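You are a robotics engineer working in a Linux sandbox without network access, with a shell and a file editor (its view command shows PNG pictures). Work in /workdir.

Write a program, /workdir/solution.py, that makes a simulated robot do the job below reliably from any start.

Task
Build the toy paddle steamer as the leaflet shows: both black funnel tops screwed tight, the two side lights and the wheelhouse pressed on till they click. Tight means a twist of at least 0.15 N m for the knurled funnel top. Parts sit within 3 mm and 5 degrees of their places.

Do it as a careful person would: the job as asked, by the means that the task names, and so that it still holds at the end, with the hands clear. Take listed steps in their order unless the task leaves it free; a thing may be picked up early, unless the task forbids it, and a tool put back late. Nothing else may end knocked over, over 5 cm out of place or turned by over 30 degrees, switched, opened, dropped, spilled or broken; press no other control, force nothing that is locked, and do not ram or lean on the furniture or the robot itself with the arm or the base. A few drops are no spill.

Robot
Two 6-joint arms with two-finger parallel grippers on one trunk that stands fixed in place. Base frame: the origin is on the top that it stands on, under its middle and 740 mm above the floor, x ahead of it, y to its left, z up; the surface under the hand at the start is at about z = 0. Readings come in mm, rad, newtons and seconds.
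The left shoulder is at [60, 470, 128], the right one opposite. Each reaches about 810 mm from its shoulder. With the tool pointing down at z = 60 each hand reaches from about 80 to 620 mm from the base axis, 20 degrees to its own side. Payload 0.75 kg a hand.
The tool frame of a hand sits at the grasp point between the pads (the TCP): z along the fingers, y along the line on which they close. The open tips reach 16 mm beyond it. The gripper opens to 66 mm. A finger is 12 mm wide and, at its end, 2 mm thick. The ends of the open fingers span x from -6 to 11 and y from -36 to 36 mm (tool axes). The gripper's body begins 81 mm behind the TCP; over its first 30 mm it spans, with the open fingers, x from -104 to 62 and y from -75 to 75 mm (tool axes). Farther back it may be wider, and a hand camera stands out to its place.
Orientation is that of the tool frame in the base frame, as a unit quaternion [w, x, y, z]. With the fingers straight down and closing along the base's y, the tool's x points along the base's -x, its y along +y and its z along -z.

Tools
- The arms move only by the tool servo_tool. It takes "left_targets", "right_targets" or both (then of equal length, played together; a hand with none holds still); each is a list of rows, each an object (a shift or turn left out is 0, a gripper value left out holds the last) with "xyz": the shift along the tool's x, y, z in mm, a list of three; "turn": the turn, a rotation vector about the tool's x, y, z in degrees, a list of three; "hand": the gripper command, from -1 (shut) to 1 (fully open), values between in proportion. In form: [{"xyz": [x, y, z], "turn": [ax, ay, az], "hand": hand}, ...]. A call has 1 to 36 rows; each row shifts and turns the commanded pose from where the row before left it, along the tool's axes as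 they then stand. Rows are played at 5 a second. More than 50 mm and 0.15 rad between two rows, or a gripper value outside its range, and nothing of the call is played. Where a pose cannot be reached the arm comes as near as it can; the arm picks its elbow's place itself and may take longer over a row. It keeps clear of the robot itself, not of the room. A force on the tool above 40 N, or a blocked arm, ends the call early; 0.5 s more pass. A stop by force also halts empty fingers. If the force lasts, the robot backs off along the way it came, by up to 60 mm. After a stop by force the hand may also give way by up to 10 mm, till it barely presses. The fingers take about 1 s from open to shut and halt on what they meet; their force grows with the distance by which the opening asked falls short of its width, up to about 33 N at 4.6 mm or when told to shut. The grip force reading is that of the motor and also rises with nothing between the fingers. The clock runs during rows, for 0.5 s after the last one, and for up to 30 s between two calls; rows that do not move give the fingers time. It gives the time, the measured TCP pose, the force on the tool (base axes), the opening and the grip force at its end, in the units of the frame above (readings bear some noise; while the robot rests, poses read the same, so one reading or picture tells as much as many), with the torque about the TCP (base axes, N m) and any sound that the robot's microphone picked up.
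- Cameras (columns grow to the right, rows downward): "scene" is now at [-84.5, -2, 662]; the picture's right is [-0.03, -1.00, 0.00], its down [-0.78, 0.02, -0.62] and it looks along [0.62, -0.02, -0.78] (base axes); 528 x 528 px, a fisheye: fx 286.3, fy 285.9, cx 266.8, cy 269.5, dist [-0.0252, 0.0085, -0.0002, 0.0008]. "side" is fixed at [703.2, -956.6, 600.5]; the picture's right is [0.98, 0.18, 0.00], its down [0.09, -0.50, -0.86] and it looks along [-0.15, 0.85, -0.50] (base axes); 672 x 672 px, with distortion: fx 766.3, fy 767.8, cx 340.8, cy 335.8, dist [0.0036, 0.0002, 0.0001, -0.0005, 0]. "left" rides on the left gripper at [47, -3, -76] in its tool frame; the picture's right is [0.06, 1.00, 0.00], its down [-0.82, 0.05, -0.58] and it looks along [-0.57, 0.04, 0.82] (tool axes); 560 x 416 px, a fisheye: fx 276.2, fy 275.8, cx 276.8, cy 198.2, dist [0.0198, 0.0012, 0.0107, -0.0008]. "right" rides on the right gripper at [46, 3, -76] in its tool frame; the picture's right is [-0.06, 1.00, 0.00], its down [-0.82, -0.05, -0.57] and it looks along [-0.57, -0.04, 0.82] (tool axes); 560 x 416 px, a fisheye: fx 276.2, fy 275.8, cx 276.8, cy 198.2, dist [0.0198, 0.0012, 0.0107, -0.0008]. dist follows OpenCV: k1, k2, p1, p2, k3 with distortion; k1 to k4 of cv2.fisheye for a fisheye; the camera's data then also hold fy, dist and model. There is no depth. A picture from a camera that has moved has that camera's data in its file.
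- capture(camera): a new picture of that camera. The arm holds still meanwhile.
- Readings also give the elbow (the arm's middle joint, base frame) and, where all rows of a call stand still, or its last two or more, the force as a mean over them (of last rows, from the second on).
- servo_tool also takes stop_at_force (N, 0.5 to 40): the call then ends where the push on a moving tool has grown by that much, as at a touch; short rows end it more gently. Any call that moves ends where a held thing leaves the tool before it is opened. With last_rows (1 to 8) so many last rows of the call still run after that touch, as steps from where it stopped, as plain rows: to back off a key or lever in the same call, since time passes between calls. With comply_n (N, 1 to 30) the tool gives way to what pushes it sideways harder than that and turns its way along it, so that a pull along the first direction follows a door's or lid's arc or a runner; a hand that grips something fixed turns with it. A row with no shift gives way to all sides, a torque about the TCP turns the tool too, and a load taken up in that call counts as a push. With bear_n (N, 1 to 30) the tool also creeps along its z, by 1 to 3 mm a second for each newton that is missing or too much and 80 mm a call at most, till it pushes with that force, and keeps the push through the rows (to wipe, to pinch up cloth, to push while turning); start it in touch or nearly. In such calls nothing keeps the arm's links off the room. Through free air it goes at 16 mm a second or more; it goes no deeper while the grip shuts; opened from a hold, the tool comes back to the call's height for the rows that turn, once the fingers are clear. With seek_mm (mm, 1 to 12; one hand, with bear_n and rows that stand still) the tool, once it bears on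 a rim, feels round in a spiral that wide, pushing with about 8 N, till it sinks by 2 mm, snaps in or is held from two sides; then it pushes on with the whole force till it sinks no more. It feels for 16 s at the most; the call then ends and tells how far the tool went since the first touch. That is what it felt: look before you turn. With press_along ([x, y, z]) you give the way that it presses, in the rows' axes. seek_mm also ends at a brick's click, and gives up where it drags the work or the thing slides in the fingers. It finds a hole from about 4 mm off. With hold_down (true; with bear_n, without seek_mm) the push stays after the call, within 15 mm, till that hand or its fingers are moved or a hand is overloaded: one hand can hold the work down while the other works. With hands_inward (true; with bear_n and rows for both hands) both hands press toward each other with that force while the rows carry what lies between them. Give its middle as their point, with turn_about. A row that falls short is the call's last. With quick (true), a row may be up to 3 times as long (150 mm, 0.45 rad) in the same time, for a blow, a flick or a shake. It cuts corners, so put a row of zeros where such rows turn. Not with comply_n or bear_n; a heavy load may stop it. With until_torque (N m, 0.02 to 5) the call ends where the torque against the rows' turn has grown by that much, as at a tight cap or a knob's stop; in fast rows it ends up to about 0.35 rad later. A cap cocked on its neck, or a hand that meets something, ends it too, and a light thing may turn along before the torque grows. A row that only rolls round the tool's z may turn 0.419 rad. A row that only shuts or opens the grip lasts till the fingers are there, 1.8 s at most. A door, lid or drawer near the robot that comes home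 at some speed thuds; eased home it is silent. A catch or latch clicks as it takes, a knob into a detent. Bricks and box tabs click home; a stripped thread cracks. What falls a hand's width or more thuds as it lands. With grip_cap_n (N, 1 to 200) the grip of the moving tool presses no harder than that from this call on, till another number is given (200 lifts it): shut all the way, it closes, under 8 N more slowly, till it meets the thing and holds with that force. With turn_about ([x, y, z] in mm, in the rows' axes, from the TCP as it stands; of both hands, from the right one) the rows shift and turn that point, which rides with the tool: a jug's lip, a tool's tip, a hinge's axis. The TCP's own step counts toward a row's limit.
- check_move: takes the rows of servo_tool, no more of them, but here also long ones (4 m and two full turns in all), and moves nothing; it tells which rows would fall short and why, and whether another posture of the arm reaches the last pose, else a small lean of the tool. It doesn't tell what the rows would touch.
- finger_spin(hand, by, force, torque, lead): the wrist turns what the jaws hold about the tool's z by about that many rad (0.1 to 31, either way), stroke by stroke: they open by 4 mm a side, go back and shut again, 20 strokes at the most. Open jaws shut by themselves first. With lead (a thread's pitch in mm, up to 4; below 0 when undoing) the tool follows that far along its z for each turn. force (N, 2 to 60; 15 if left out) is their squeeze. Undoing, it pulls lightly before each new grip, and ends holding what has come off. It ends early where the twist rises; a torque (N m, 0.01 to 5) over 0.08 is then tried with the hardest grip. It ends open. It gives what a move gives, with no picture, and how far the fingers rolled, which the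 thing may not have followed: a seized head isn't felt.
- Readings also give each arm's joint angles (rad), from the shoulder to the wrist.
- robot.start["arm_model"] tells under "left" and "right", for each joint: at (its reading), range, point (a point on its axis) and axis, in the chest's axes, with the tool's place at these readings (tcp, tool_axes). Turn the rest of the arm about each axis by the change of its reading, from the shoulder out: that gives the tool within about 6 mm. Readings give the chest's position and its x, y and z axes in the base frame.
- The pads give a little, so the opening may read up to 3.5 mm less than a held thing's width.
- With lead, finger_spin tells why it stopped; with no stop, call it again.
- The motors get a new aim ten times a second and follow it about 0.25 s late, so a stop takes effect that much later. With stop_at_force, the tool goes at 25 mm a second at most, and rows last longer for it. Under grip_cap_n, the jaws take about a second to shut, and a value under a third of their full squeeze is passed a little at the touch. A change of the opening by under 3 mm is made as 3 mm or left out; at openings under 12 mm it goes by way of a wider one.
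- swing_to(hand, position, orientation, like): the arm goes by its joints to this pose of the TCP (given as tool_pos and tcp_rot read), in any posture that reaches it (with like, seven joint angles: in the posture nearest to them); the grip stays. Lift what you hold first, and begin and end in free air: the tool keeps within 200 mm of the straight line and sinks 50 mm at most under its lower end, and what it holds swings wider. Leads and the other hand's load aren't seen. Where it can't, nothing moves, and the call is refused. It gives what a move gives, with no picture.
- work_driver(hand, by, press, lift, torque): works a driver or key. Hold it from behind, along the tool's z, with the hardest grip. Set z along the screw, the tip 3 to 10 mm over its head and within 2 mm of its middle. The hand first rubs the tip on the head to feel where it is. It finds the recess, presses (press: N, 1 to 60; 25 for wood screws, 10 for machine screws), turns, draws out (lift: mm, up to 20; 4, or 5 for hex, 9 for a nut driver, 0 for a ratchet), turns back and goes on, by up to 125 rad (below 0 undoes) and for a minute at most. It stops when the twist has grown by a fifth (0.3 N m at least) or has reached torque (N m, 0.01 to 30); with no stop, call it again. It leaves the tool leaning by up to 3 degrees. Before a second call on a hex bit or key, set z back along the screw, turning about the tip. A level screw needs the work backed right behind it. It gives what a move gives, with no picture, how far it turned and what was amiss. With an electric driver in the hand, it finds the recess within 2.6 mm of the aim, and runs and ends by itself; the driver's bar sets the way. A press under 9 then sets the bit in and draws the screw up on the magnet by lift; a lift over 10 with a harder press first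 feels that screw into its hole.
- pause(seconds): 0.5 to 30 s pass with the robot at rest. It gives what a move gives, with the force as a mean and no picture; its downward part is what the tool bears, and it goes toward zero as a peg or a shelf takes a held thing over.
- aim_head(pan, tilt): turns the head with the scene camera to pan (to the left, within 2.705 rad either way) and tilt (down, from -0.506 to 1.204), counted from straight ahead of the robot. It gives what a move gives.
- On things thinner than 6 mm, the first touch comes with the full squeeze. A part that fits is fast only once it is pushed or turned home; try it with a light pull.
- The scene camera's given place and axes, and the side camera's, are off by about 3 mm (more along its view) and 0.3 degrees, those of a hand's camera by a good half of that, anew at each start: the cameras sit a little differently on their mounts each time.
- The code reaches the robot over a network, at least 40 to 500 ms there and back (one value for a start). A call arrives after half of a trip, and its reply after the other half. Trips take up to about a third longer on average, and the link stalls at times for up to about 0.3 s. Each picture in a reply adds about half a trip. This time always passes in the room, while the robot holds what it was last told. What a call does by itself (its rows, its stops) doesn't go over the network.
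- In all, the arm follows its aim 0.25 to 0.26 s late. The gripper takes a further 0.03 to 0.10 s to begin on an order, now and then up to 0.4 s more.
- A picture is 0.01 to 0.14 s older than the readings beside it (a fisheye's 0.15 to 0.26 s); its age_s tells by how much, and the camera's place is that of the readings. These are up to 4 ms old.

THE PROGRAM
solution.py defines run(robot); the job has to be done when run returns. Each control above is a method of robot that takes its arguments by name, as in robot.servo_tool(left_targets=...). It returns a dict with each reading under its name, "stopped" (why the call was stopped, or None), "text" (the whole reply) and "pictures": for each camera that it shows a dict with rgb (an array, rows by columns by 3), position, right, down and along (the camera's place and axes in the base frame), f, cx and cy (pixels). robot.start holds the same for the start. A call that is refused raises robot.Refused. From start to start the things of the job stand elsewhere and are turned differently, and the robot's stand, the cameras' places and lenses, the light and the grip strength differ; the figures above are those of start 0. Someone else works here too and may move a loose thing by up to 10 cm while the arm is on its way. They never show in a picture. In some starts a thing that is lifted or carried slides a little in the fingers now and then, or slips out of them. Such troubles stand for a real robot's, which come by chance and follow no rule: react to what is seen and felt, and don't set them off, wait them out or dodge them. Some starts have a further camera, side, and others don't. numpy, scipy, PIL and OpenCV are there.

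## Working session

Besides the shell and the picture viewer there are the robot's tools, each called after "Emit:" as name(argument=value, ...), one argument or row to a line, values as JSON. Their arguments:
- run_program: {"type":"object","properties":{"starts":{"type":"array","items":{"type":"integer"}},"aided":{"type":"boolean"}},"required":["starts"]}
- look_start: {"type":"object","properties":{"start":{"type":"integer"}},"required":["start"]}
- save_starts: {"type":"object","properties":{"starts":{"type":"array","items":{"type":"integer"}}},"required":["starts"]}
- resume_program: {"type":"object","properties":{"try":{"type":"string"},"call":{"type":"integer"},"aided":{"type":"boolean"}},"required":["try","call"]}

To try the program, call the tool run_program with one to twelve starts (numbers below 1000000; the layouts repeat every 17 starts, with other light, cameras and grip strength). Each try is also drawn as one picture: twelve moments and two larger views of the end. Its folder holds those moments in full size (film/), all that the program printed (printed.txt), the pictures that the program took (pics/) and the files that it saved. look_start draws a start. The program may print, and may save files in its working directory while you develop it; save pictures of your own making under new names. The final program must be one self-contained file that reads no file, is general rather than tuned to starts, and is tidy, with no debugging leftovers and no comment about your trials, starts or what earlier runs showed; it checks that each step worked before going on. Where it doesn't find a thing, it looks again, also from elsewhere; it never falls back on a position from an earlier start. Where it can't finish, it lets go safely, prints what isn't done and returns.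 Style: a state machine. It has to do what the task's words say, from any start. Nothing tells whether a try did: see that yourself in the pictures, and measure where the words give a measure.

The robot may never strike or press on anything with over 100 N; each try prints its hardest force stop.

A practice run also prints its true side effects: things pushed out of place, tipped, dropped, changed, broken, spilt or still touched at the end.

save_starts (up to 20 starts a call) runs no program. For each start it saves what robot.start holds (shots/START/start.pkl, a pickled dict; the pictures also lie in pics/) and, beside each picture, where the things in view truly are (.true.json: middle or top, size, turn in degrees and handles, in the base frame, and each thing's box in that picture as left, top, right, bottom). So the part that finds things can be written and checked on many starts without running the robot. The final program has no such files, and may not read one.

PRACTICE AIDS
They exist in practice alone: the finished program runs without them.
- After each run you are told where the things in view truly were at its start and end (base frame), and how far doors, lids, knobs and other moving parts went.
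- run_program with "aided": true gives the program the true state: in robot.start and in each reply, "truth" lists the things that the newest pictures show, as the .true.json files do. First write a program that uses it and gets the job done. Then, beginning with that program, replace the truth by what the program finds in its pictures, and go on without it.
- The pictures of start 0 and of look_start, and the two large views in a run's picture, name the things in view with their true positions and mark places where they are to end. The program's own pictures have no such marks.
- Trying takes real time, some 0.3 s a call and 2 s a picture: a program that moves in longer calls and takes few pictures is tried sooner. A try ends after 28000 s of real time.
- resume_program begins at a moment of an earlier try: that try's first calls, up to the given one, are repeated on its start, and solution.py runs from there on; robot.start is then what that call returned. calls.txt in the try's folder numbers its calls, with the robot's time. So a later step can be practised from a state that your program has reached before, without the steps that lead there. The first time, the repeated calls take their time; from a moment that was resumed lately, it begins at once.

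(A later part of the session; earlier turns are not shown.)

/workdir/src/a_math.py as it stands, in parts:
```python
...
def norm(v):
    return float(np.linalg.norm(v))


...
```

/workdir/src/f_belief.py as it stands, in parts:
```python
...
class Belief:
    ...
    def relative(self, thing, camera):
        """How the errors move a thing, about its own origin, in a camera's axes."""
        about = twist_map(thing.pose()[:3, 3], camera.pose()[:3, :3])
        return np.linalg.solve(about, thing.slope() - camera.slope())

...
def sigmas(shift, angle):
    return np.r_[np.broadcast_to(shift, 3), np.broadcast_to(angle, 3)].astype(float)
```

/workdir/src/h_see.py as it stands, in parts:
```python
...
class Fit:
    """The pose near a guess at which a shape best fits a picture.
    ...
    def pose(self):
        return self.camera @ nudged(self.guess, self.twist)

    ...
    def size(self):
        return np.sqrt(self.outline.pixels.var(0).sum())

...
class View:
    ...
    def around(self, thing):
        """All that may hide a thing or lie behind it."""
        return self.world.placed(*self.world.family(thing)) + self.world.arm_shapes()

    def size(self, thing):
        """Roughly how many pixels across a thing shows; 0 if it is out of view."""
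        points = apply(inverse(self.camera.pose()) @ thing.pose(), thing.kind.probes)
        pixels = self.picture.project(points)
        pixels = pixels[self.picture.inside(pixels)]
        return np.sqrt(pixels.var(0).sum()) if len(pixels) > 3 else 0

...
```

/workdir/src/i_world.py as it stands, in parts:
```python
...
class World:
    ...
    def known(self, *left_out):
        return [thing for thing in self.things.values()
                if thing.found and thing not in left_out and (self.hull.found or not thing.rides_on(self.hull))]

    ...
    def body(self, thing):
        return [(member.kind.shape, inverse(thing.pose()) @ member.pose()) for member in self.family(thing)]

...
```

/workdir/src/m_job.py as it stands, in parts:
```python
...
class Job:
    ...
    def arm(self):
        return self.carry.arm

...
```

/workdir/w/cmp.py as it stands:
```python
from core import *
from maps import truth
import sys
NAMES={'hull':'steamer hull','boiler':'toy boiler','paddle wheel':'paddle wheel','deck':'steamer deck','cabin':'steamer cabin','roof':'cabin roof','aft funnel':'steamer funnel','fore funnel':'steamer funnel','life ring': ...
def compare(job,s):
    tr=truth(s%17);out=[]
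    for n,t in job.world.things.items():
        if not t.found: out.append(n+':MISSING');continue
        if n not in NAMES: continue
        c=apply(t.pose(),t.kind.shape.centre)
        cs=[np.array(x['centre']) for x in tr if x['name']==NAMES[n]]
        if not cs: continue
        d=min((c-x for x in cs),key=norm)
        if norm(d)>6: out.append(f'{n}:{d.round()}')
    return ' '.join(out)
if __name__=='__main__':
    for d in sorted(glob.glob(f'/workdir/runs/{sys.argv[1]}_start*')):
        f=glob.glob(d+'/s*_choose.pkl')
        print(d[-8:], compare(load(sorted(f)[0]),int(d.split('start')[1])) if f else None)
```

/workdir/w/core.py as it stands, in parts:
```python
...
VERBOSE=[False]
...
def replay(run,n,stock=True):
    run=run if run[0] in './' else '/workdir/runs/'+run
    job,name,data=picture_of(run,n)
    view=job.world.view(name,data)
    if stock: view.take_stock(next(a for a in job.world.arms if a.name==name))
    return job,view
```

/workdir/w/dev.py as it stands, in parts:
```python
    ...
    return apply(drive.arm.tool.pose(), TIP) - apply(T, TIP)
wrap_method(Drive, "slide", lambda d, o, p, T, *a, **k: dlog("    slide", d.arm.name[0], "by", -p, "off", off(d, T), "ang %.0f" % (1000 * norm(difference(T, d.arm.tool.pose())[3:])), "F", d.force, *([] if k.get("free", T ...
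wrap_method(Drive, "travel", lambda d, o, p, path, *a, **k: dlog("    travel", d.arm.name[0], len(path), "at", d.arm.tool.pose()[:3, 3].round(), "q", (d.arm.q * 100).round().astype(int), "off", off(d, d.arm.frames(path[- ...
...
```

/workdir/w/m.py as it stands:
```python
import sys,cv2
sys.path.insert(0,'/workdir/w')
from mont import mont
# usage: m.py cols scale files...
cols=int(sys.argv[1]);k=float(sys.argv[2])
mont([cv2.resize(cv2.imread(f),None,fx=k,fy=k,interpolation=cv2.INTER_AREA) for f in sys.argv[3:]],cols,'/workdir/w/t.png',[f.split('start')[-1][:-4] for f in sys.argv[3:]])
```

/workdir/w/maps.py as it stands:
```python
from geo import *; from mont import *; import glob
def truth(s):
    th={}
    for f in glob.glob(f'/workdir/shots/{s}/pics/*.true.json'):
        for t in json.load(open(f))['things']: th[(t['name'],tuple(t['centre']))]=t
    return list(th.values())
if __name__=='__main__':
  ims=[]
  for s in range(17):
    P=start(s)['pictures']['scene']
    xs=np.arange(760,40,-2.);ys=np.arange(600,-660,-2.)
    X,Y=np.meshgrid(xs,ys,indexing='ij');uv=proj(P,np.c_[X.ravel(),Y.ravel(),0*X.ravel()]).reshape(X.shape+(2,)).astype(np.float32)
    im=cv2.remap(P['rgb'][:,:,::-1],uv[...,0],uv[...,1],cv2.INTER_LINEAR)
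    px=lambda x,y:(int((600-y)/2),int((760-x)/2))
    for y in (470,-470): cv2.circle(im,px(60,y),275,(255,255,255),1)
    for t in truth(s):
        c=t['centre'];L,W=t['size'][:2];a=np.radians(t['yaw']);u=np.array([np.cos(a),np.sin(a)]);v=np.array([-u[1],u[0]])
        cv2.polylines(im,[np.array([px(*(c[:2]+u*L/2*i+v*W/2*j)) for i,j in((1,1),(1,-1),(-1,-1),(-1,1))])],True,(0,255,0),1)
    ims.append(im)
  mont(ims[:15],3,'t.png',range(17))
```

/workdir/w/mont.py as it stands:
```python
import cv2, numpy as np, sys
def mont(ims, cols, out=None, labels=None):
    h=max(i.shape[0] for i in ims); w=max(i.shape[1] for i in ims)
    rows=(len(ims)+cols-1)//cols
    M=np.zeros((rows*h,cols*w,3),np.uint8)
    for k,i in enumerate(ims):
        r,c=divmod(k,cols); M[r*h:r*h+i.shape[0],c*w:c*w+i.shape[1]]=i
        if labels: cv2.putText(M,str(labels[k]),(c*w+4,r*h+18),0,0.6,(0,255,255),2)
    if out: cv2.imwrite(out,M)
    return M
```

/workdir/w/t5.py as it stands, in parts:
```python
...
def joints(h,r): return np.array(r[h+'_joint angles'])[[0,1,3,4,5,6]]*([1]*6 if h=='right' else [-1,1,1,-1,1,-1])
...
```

Emit:
run_program(
  starts=[0,3,6],
)

```text
start 0: the program ran to its end; ended at 311 s after 168 calls; force stops 0; side effects: ps boiler is still touched; picture: runs/010_start0/film.png
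truly, at the start (base frame, mm): steamer hull middle [524.0, -23.0, 68.0], turned 143.0 degrees; toy boiler middle [532.0, -278.0, 25.0], turned 90.0 degrees; paddle wheel middle [627.0, -280.0, 27.0], turned 90.0 degrees; steamer deck middle [432.0, -399.0, 27.0], turned 85.0 degrees; steamer cabin middle [626.0, -412.0, 21.0], turned 90.0 degrees; cabin roof middle [531.0, -401.0, 21.0], turned 90.0 degrees; steamer funnel middle [458.0, 233.0, 24.0], turned 90.0 degrees; steamer funnel middle [389.0, 209.0, 20.0], turned 140.0 degrees; life ring middle [576.0, 241.0, 9.0], turned 177.0 degrees; flag mast middle [458.0, 357.0, 54.0], turned 90.0 degrees; toy captain middle [486.0, 177.0, 19.0], turned -132.0 degrees; toy sailor middle [524.0, 225.0, 23.0], turned -68.0 degrees; knurled funnel top middle [631.0, 244.0, 12.0], turned 57.0 degrees; knurled funnel top middle [534.0, 306.0, 12.0], turned -166.0 degrees; red side light middle [615.0, 361.0, 12.0], turned 22.0 degrees; green side light middle [581.0, 357.0, 12.0], turned 153.0 degrees
truly, at the end (base frame, mm): steamer hull middle [370.0, -30.0, 68.0], turned 84.0 degrees; toy boiler middle [361.0, -472.0, 219.0], turned 68.0 degrees; paddle wheel middle [627.0, -280.0, 27.0], turned 90.0 degrees; steamer deck middle [432.0, -399.0, 27.0], turned 85.0 degrees; steamer cabin middle [626.0, -412.0, 21.0], turned 90.0 degrees; cabin roof middle [531.0, -401.0, 21.0], turned 90.0 degrees; steamer funnel middle [458.0, 233.0, 24.0], turned 90.0 degrees; steamer funnel middle [389.0, 209.0, 20.0], turned 140.0 degrees; life ring middle [576.0, 241.0, 9.0], turned 177.0 degrees; flag mast middle [458.0, 357.0, 54.0], turned 90.0 degrees; toy captain middle [486.0, 177.0, 19.0], turned -132.0 degrees; toy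 sailor middle [524.0, 225.0, 23.0], turned -68.0 degrees; knurled funnel top middle [631.0, 244.0, 12.0], turned 57.0 degrees; knurled funnel top middle [534.0, 306.0, 12.0], turned -166.0 degrees; red side light middle [615.0, 361.0, 12.0], turned 22.0 degrees; green side light middle [581.0, 357.0, 12.0], turned 153.0 degrees
setback 167 insert boiler no free path
Not done: boiler, paddle wheel, green light, red light, deck, cabin, roof, aft funnel, fore funnel, aft top, fore top, wheelhouse, sailor, captain, life ring, mast
t 311 calls 168 pics 44 real 665 left 16

start 3: the program ran to its end; ended at 125 s after 66 calls; force stops 0; side effects: ps boiler is still touched; picture: runs/010_start3/film.png
truly, at the start (base frame, mm): steamer hull middle [528.0, -37.0, 68.0], turned -169.0 degrees; toy boiler middle [547.0, -259.0, 25.0], turned 88.0 degrees; paddle wheel middle [642.0, -265.0, 27.0], turned 88.0 degrees; steamer deck middle [368.0, -374.0, 24.0], turned -129.0 degrees; steamer cabin middle [637.0, -396.0, 21.0], turned 88.0 degrees; cabin roof middle [552.0, -438.0, 22.0], turned 100.0 degrees; steamer funnel middle [441.0, 250.0, 24.0], turned 58.0 degrees; steamer funnel middle [342.0, 197.0, 20.0], turned 151.0 degrees; life ring middle [642.0, 357.0, 9.0], turned 90.0 degrees; flag mast middle [458.0, 357.0, 54.0], turned 90.0 degrees; toy captain middle [566.0, 219.0, 23.0], turned -103.0 degrees; toy sailor middle [533.0, 362.0, 23.0], turned -101.0 degrees; knurled funnel top middle [498.0, 215.0, 12.0], turned 131.0 degrees; knurled funnel top middle [519.0, 295.0, 12.0], turned 90.0 degrees; red side light middle [642.0, 233.0, 16.0], turned 90.0 degrees; green side light middle [592.0, 175.0, 8.0], turned -138.0 degrees
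truly, at the end (base frame, mm): steamer hull middle [351.0, -18.0, 68.0], turned 83.0 degrees; toy boiler middle [358.0, -469.0, 217.0], turned 57.0 degrees; paddle wheel middle [642.0, -265.0, 27.0], turned 88.0 degrees; steamer deck middle [368.0, -374.0, 24.0], turned -129.0 degrees; steamer cabin middle [637.0, -396.0, 21.0], turned 88.0 degrees; cabin roof middle [552.0, -438.0, 22.0], turned 100.0 degrees; steamer funnel middle [441.0, 250.0, 24.0], turned 58.0 degrees; steamer funnel middle [342.0, 197.0, 20.0], turned 151.0 degrees; life ring middle [642.0, 357.0, 9.0], turned 90.0 degrees; flag mast middle [458.0, 357.0, 54.0], turned 90.0 degrees; toy captain middle [566.0, 219.0, 23.0], turned -103.0 degrees; toy sailor middle [533.0, 362.0, 23.0], turned -101.0 degrees; knurled funnel top middle [498.0, 215.0, 12.0], turned 131.0 degrees; knurled funnel top middle [519.0, 295.0, 12.0], turned 90.0 degrees; red side light middle [642.0, 233.0, 16.0], turned 90.0 degrees; green side light middle [592.0, 175.0, 8.0], turned -138.0 degrees
setback 65 insert boiler no free path
Not done: boiler, paddle wheel, green light, red light, deck, cabin, roof, aft funnel, fore funnel, aft top, fore top, wheelhouse, sailor, captain, life ring, mast
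t 125 calls 66 pics 14 real 290 left 16

start 6: the program ran to its end; ended at 154 s after 94 calls; force stops 0; side effects: ps boiler is still touched; picture: runs/010_start6/film.png
truly, at the start (base frame, mm): steamer hull middle [492.0, -16.0, 68.0], turned 11.0 degrees; toy boiler middle [552.0, -280.0, 25.0], turned 86.0 degrees; paddle wheel middle [647.0, -288.0, 27.0], turned 86.0 degrees; steamer deck middle [444.0, -343.0, 27.0], turned -99.0 degrees; steamer cabin middle [638.0, -420.0, 21.0], turned 86.0 degrees; cabin roof middle [544.0, -403.0, 21.0], turned 86.0 degrees; steamer funnel middle [370.0, 184.0, 20.0], turned -175.0 degrees; steamer funnel middle [379.0, 254.0, 20.0], turned -125.0 degrees; life ring middle [595.0, 309.0, 9.0], turned -180.0 degrees; flag mast middle [458.0, 357.0, 54.0], turned 90.0 degrees; toy captain middle [500.0, 364.0, 23.0], turned -122.0 degrees; toy sailor middle [590.0, 210.0, 23.0], turned -167.0 degrees; knurled funnel top middle [519.0, 233.0, 12.0], turned 90.0 degrees; knurled funnel top middle [546.0, 174.0, 8.0], turned 29.0 degrees; red side light middle [587.0, 258.0, 12.0], turned -3.0 degrees; green side light middle [665.0, 236.0, 12.0], turned 86.0 degrees
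truly, at the end (base frame, mm): steamer hull middle [349.0, -29.0, 68.0], turned 84.0 degrees; toy boiler middle [359.0, -471.0, 215.0], turned 69.0 degrees; paddle wheel middle [647.0, -288.0, 27.0], turned 86.0 degrees; steamer deck middle [444.0, -343.0, 27.0], turned -99.0 degrees; steamer cabin middle [638.0, -420.0, 21.0], turned 86.0 degrees; cabin roof middle [544.0, -403.0, 21.0], turned 86.0 degrees; steamer funnel middle [370.0, 184.0, 20.0], turned -175.0 degrees; steamer funnel middle [379.0, 254.0, 20.0], turned -125.0 degrees; life ring middle [595.0, 309.0, 9.0], turned -180.0 degrees; flag mast middle [458.0, 357.0, 54.0], turned 90.0 degrees; toy captain middle [500.0, 364.0, 23.0], turned -122.0 degrees; toy sailor middle [590.0, 210.0, 23.0], turned -167.0 degrees; knurled funnel top middle [519.0, 233.0, 12.0], turned 90.0 degrees; knurled funnel top middle [546.0, 174.0, 8.0], turned 29.0 degrees; red side light middle [587.0, 258.0, 12.0], turned -3.0 degrees; green side light middle [665.0, 236.0, 12.0], turned 86.0 degrees
setback 93 insert boiler no free path
Not done: boiler, paddle wheel, green light, red light, deck, cabin, roof, aft funnel, fore funnel, aft top, fore top, wheelhouse, sailor, captain, life ring, mast
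t 154 calls 94 pics 21 real 348 left 16
```

```bash
cd /workdir/runs; for s in 0 3 6; do grep -v "travel\|slide\|settled" 010_start$s/dev.txt | sed 's/ [a-z]*:0\.[0-9]*\b//g' | cut -c1-130 | awk '/look/ && !/\[.*\[/{n++;next}{if(n)print "   (" n " looks)";n=0;print}' ; echo; done
```

```text
[0 0] SURVEY boiler try 0
[10 20]   look v001 right +['boiler', 'roof']
[13 26]   look v002 right +['paddle wheel']
   (1 looks)
[19 38]   look v004 right +['aft funnel', 'fore funnel', 'green light', 'wheelhouse']
[22 46]   look v005 right!! +['cabin', 'captain', 'deck']
[26 54]   look v006 left +['aft top', 'fore top', 'life ring']
[29 58]   look v007 left +['red light']
[32 64]   look v008 left! +['mast']
   (32 looks)
[141 260] CHOOSE boiler try 0
[141 260]   course (15, [array([537., -32., 143.]), array([369., -44.,  83.])]) cost now 34.0 0.4s
[141 260] TOW boiler try 1
[141 260]   towing hull right cost 1.7 lean 20 griptilt 20 w 9.1 at [514. -16.  61.] stop None (15, [array([537., -32., 143.]), ar
   (1 looks)
[147 271]     fingers 0.0 -> 8.3
[154 286]     fingers 18.8 -> 19.3
   (1 looks)
[157 290] CHOOSE boiler try 0
[157 290]   course None cost now 2.1 0.0s
[157 290] INSPECT boiler try 1
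   (1 looks)
[160 296]   plan boiler right cost 0.5 lean 1 griptilt 0 w 28.0 at [ 534. -277.   48.] stop None 0.8s
[160 296] TAKE boiler try 1
   (1 looks)
[166 305]     fingers 0.0 -> 26.5
[167 306] INSERT boiler try 1
[167 306] SETBACK no free path
[167 306] RECOVER boiler try 1
[167 306] FINISH boiler try 1
[168 311] END []

[0 0] SURVEY boiler try 0
[10 20]   look v001 right +['boiler', 'paddle wheel', 'roof']
   (2 looks)
[19 38]   look v004 right +['deck']
[22 45]   look v005 right +['cabin']
[26 52]   look v006 left +['aft top', 'captain', 'fore top', 'red light', 'sailor', 'wheelhouse']
[29 57]   look v007 left! +['life ring']
[32 60]   look v008 left +['green light']
[35 64]   look v009 left +['aft funnel', 'mast']
[38 69]   look v010 left!! +['fore funnel']
[38 69] CHOOSE boiler try 0
[38 69]   course (19, [array([ 544.,  -36., -169.]), array([352., -36.,  83.])]) cost now 16.5 0.4s
[38 69] TOW boiler try 1
[38 69]   towing hull right cost 1.7 lean 20 griptilt 20 w 9.1 at [517. -41.  61.] stop None (19, [array([ 544.,  -36., -169.]), a
   (1 looks)
[45 83]     fingers 0.0 -> 8.4
[52 100]     fingers 18.9 -> 18.6
   (1 looks)
[55 103] CHOOSE boiler try 0
[55 103]   course None cost now 2.1 0.0s
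[55 103] INSPECT boiler try 1
   (1 looks)
[58 109]   plan boiler right cost 0.5 lean 0 griptilt 0 w 28.0 at [ 551. -259.   48.] stop None 0.7s
[58 109] TAKE boiler try 1
   (1 looks)
[64 119]     fingers 0.0 -> 26.6
[65 120] INSERT boiler try 1
[65 120] SETBACK no free path
[65 120] RECOVER boiler try 1
[65 120] FINISH boiler try 1
[66 125] END []

[0 0] SURVEY boiler try 0
[10 16]   look v001 right +['boiler', 'roof']
[13 21]   look v002 right +['paddle wheel']
[16 25]   look v003 right! +['sailor']
[19 30]   look v004 right! +['deck']
[22 35]   look v005 right +['cabin']
[26 41]   look v006 left +['aft top', 'green light', 'life ring', 'red light', 'wheelhouse']
[29 46]   look v007 left +['captain', 'mast']
[32 51]   look v008 left +['aft funnel', 'fore funnel']
   (3 looks)
[47 77]   look v012 right!!!!! -['boiler']
[50 81]   look v013 right +['boiler']
   (3 looks)
[63 102]   look v017 left +['fore top']
[63 102] CHOOSE boiler try 0
[63 102]   course (14, [array([479., -15.,  12.]), array([347., -39.,  84.])]) cost now 12.3 0.4s
[63 102] TOW boiler try 1
[63 102]   towing hull right cost 2.4 lean 30 griptilt 30 w 9.1 at [505. -10. 106.] stop None (14, [array([479., -15.,  12.]), arr
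   (1 looks)
[73 117]     fingers 0.0 -> 8.2
[79 131]     fingers 18.7 -> 18.4
   (1 looks)
[82 134] CHOOSE boiler try 0
[82 134]   course None cost now 2.1 0.0s
[82 134] INSPECT boiler try 1
   (1 looks)
[85 139]   plan boiler right cost 0.5 lean 0 griptilt 0 w 28.0 at [ 556. -275.   48.] stop None 0.9s
[85 139] TAKE boiler try 1
   (1 looks)
[92 148]     fingers 0.0 -> 26.5
[93 150] INSERT boiler try 1
[93 150] SETBACK no free path
[93 150] RECOVER boiler try 1
[93 150] FINISH boiler try 1
[94 154] END []
```

```bash
cd /workdir/runs; python ../w/m.py 3 0.55 010_start0/v004.jpg 010_start0/v005.jpg 010_start0/v006.jpg 010_start6/v003.jpg 010_start6/v012.jpg 010_start6/v008.jpg; grep "v012" 010_start6/dev.txt; grep -B3 "v012" 010_start6/dev.txt | grep travel
```

```text
[47 77]   look v012 right hull:0.57 deck:0.44 roof:0.61 cabin:0.44 paddlew:0.40! boiler:0.16! mast:0.52! wheelho:0.33! bigtray:0.17! smalltr:0.34 -['boiler']
[44 74]     travel l 12 at [363. 477. 238.] q [  0 -18 174   0 158  -1] off [ 3.8  0.9 -0.6] bias [ 2  4 -3  1  1  2]
[45 76]     travel r 8 at [ 301. -212.  187.] q [ 81 -22 197   2 108  -2] off [ 0.  -0.1  0. ] bias [-1 -2  3  2 -2 -2]
```

View /workdir/w/t.png

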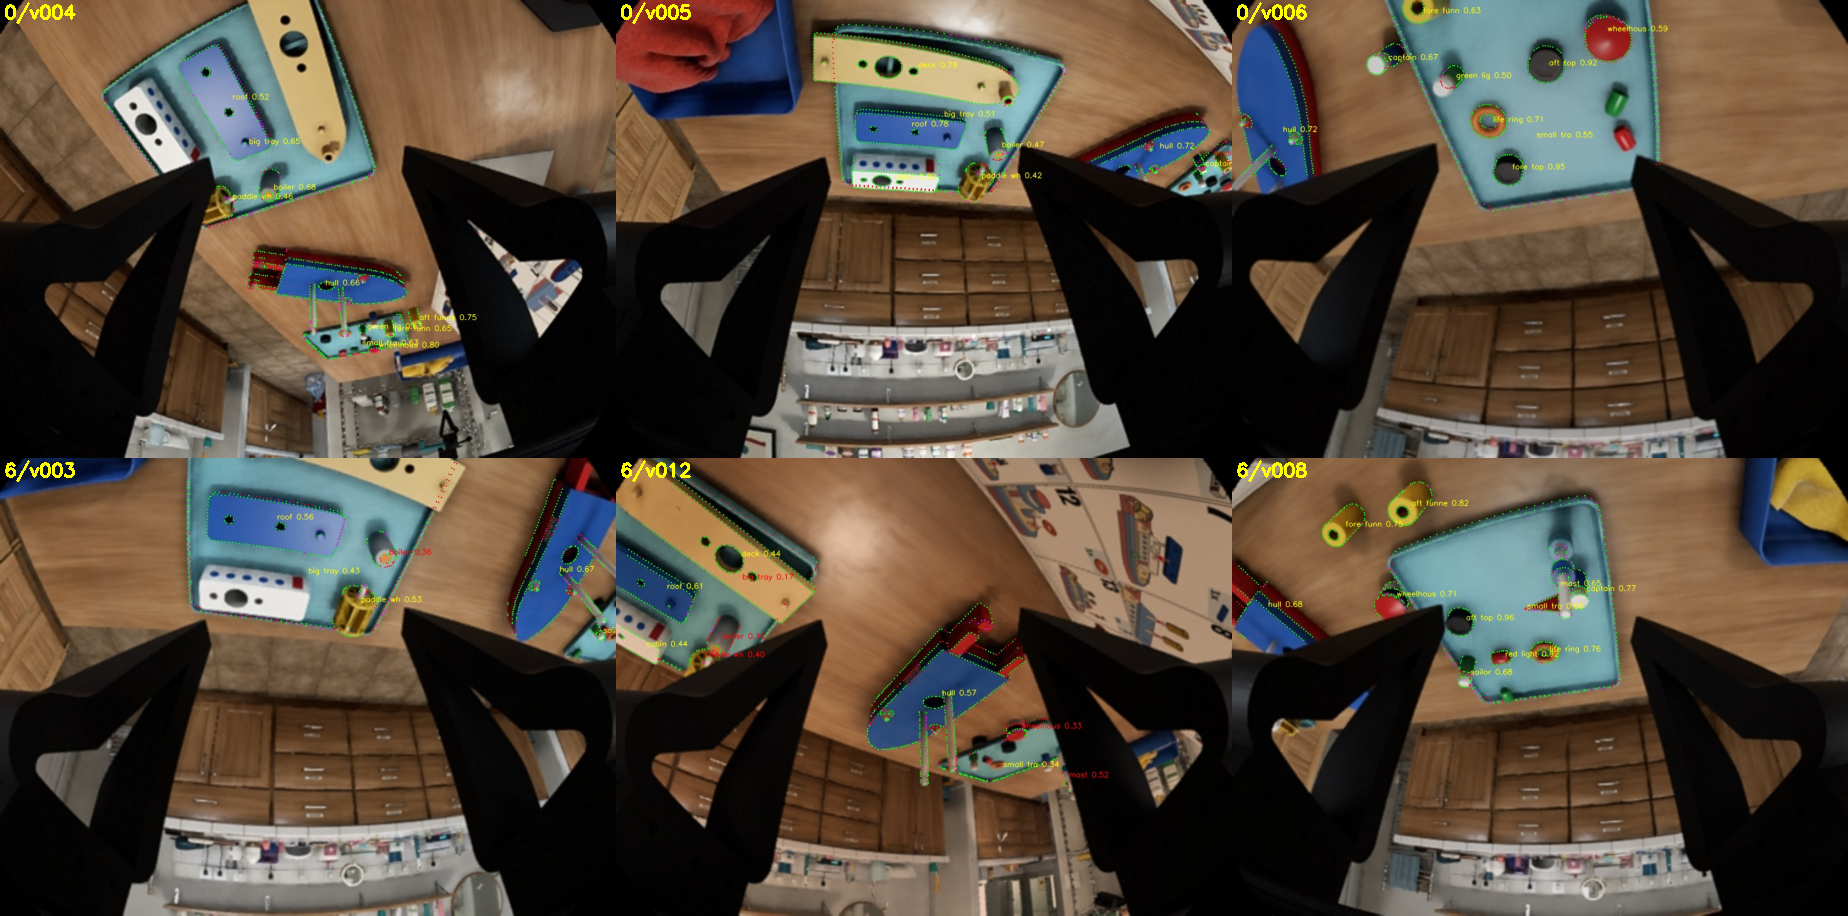

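```bash
cd /workdir/w; cat > t.py <<'E'
from core import *
import core;core.VERBOSE[0]=True
from cmp import compare
job,v=replay('010_start6',12,False);w=job.world;arm=w.arms[1]
print(compare(job,6)); print('offsets',arm.joints.offset*1000)
for th in w.known():
    if v.size(th)>7:
        sl=w.belief.relative(th,v.camera);P=sl@w.belief.cov@sl.T
        root=np.diag(sigmas(6,0.03))
        f=Fit(v.picture,v.camera.pose(),w.body(th),th.pose(),v.around(th),P+root@root*(not th.kind.large)*np.diag([1,1,0.1,.01,.01,.01])+root@root*th.kind.large*.3)
        p=f.guess[:3,3]
        print('%-12s'%th.name,'at',p.round(),'ang %.0f'%np.degrees(np.arccos(p[2]/norm(p))),'sd',np.sqrt(np.diag(P))[:3],'twist',f.twist[:3],f.twist[3:]*1000,'%.2f'%f.score,f.count)
E
python t.py
```

```text
fore top:MISSING
offsets [  5.99   6.28   6.43 -17.76  -8.49  14.57]
hull         at [ 17.   7. 411.] ang 3 sd [0.94 1.16 0.81] twist [-0.31  0.69 -0.34] [-0.55 -2.3  -0.34] 0.57 495
big tray     at [-285. -104.  258.] ang 50 sd [1.54 1.48 1.4 ] twist [-3.36  0.43 -0.43] [6.68 4.81 6.82] 0.20 75
small tray   at [197. 167. 628.] ang 22 sd [1.94 1.81 1.61] twist [-1.22 -0.18  0.46] [ 1.   -3.83  0.83] 0.34 94
easel        at [ 267. -178.  175.] ang 61 sd [3.82 2.57 3.17] twist [ 1.95 -0.56 -0.71] [ -0.67 -29.7   22.82] 0.15 26
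second bin   at [577. 202. 684.] ang 42 sd [6.33 5.38 6.73] twist [0. 0. 0.] [0. 0. 0.] 0.00 0
boiler       at [-224.  -63.  307.] ang 37 sd [1.   1.29 1.06] twist [0.31 0.59 0.42] [-1.73 -0.03 -0.23] 0.17 50
paddle wheel at [-294.   -6.  342.] ang 41 sd [2.49 1.53 1.49] twist [1.07 0.91 0.01] [ 0.41 -3.77  3.4 ] 0.40 19
deck         at [-172. -112.  229.] ang 42 sd [0.84 1.17 0.93] twist [-0.08  0.54  0.85] [0.12 2.34 3.78] 0.44 197
cabin        at [-399.  -91.  266.] ang 57 sd [0.94 1.49 1.24] twist [0.8  0.44 0.28] [-4.25 -3.73 -3.33] 0.44 45
roof         at [-322. -119.  217.] ang 58 sd [0.83 1.31 1.07] twist [-0.02  0.29  0.66] [ 2.56 -1.09  3.35] 0.62 97
aft funnel   at [284.  73. 506.] ang 30 sd [1.18 1.49 1.2 ] twist [0. 0. 0.] [0. 0. 0.] 0.00 0
fore funnel  at [239.  41. 463.] ang 28 sd [1.1  1.38 1.12] twist [0. 0. 0.] [0. 0. 0.] 0.00 0
wheelhouse   at [164.  82. 515.] ang 20 sd [1.16 1.38 1.05] twist [-0.17 -1.32  0.14] [-1.57  0.47  0.58] 0.36 49
mast         at [305. 154. 607.] ang 29 sd [1.39 1.65 1.3 ] twist [0. 0. 0.] [0. 0. 0.] 0.00 0
```

```bash
cd /workdir/w; cat > t.py <<'E'
from core import *
from mont import mont
for run,ns in (('010_start6',(1,2,3,4,5,10,11,12,13,14,18,19,20,21)),('008_start0',(1,5,9,10,41,42,43,45,46,47,48))):
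  for n in ns:
    job,v=replay(run,n,False);p=v.picture
    raw=p.raw.reshape(-1,3)
    name=[a.name for a in job.world.arms if a.camera is v.camera][0]
    g=job.world.gains[name]
    wood=p.match[WOOD].ravel()>.5;teal=p.match[TEAL].ravel()>.5
    f=lambda m:(np.median(raw[m],0)/np.median(raw[m],0)[1],round(float(np.median(raw[m],0)[1]),2),int(m.sum()/1000)) if m.sum()>100 else None
    print(n,name,'gain',g/g[1],'%.2f'%g[1],'mean',raw.mean(0),'wood',f(wood),'teal',f(teal))
E
python t.py | sed 's/array//g'
```

```text
1 right gain [1.03 1.   0.99] 0.98 mean [0.32 0.29 0.26] wood (([1.28, 1.  , 0.69], dtype=float32), 0.36, 112) teal (([0.65, 1.  , 1.08], dtype=float32), 0.57, 29)
2 right gain [1.09 1.   0.98] 1.00 mean [0.32 0.3  0.27] wood (([1.24, 1.  , 0.72], dtype=float32), 0.35, 104) teal (([0.63, 1.  , 1.07], dtype=float32), 0.55, 22)
3 right gain [1.03 1.   0.99] 0.94 mean [0.34 0.31 0.28] wood (([1.29, 1.  , 0.69], dtype=float32), 0.36, 97) teal (([0.68, 1.  , 1.07], dtype=float32), 0.62, 19)
4 right gain [1.09 1.   0.97] 0.90 mean [0.35 0.32 0.28] wood (([1.27, 1.  , 0.72], dtype=float32), 0.39, 107) teal (([0.64, 1.  , 1.07], dtype=float32), 0.57, 17)
5 right gain [1.08 1.   0.97] 0.99 mean [0.31 0.29 0.25] wood (([1.23, 1.  , 0.73], dtype=float32), 0.33, 110) teal (([0.67, 1.  , 1.08], dtype=float32), 0.47, 19)
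10 left gain [1.06 1.   0.95] 0.94 mean [0.33 0.29 0.26] wood (([1.32, 1.  , 0.7 ], dtype=float32), 0.4, 111) teal (([0.66, 1.  , 1.06], dtype=float32), 0.56, 8)
11 left gain [1.03 1.   0.99] 0.95 mean [0.36 0.31 0.27] wood (([1.35, 1.  , 0.68], dtype=float32), 0.38, 108) teal (([0.66, 1.  , 1.07], dtype=float32), 0.56, 15)
12 right gain [1.18 1.   0.87] 0.78 mean [0.37 0.34 0.3 ] wood (([1.17, 1.  , 0.78], dtype=float32), 0.49, 139) teal (([0.55, 1.  , 1.14], dtype=float32), 0.22, 3)
13 right gain [1.05 1.   0.98] 0.92 mean [0.32 0.31 0.29] wood (([1.29, 1.  , 0.7 ], dtype=float32), 0.34, 84) teal (([0.66, 1.  , 1.07], dtype=float32), 0.59, 23)
14 right gain [1.09 1.   0.93] 0.86 mean [0.33 0.31 0.29] wood (([1.23, 1.  , 0.73], dtype=float32), 0.42, 109) teal (([0.64, 1.  , 1.07], dtype=float32), 0.67, 7)
18 right gain [1.05 1.   0.98] 0.92 mean [0.34 0.31 0.27] wood (([1.31, 1.  , 0.68], dtype=float32), 0.39, 101) teal (([0.64, 1.  , 1.07], dtype=float32), 0.6, 10)
19 right gain [1.08 1.   0.91] 1.00 mean [0.23 0.22 0.21] wood (([1.23, 1.  , 0.73], dtype=float32), 0.39, 84) teal (([0.74, 1.  , 1.2 ], dtype=float32), 0.14, 2)
20 right gain [1.08 1.   0.96] 0.86 mean [0.36 0.34 0.3 ] wood (([1.23, 1.  , 0.73], dtype=float32), 0.42, 89) teal (([0.67, 1.  , 1.06], dtype=float32), 0.62, 24)
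21 right gain [1.07 1.   0.97] 1.08 mean [0.26 0.26 0.24] wood (([1.3 , 1.  , 0.69], dtype=float32), 0.35, 94) teal (([0.61, 1.  , 1.09], dtype=float32), 0.42, 45)
1 right gain [1. 1. 1.] 0.99 mean [0.32 0.28 0.25] wood (([1.32, 1.  , 0.67], dtype=float32), 0.37, 110) teal (([0.68, 1.  , 1.06], dtype=float32), 0.55, 30)
5 right gain [1.   1.   0.99] 1.05 mean [0.3  0.25 0.21] wood (([1.34, 1.  , 0.68], dtype=float32), 0.34, 109) teal (([0.71, 1.  , 1.06], dtype=float32), 0.46, 20)
9 right gain [1.01 1.   0.99] 1.00 mean [0.28 0.26 0.28] wood (([1.37, 1.  , 0.68], dtype=float32), 0.35, 71) teal (([0.69, 1.  , 1.05], dtype=float32), 0.52, 5)
10 right gain [0.99 1.   1.02] 1.08 mean [0.24 0.23 0.24] wood (([1.4 , 1.  , 0.65], dtype=float32), 0.36, 59) teal (([0.62, 1.  , 1.05], dtype=float32), 0.29, 6)
41 right gain [1.01 1.   0.99] 0.98 mean [0.29 0.27 0.25] wood (([1.33, 1.  , 0.69], dtype=float32), 0.31, 81) teal (([0.7 , 1.  , 1.07], dtype=float32), 0.54, 27)
42 right gain [1.04 1.   0.98] 1.05 mean [0.27 0.27 0.25] wood (([1.35, 1.  , 0.68], dtype=float32), 0.35, 85) teal (([0.65, 1.  , 1.08], dtype=float32), 0.46, 52)
43 right gain [1.08 1.   0.87] 0.92 mean [0.25 0.23 0.23] wood (([1.32, 1.  , 0.71], dtype=float32), 0.43, 91) teal (([0.84, 1.  , 1.2 ], dtype=float32), 0.17, 2)
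45 right gain [1.1  1.   0.86] 0.95 mean [0.25 0.23 0.24] wood (([1.32, 1.  , 0.72], dtype=float32), 0.43, 92) teal (([0.83, 1.  , 1.23], dtype=float32), 0.15, 1)
46 right gain [1.01 1.   0.99] 0.98 mean [0.33 0.29 0.23] wood (([1.28, 1.  , 0.69], dtype=float32), 0.36, 112) teal (([0.72, 1.  , 1.05], dtype=float32), 0.52, 18)
47 right gain [1.07 1.   0.98] 1.16 mean [0.28 0.25 0.21] wood (([1.27, 1.  , 0.71], dtype=float32), 0.32, 93) teal (([0.6 , 1.  , 1.08], dtype=float32), 0.3, 39)
48 right gain [1.05 1.   0.98] 0.93 mean [0.26 0.25 0.23] wood (([1.4 , 1.  , 0.64], dtype=float32), 0.29, 60) teal (([0.66, 1.  , 1.06], dtype=float32), 0.65, 25)
```

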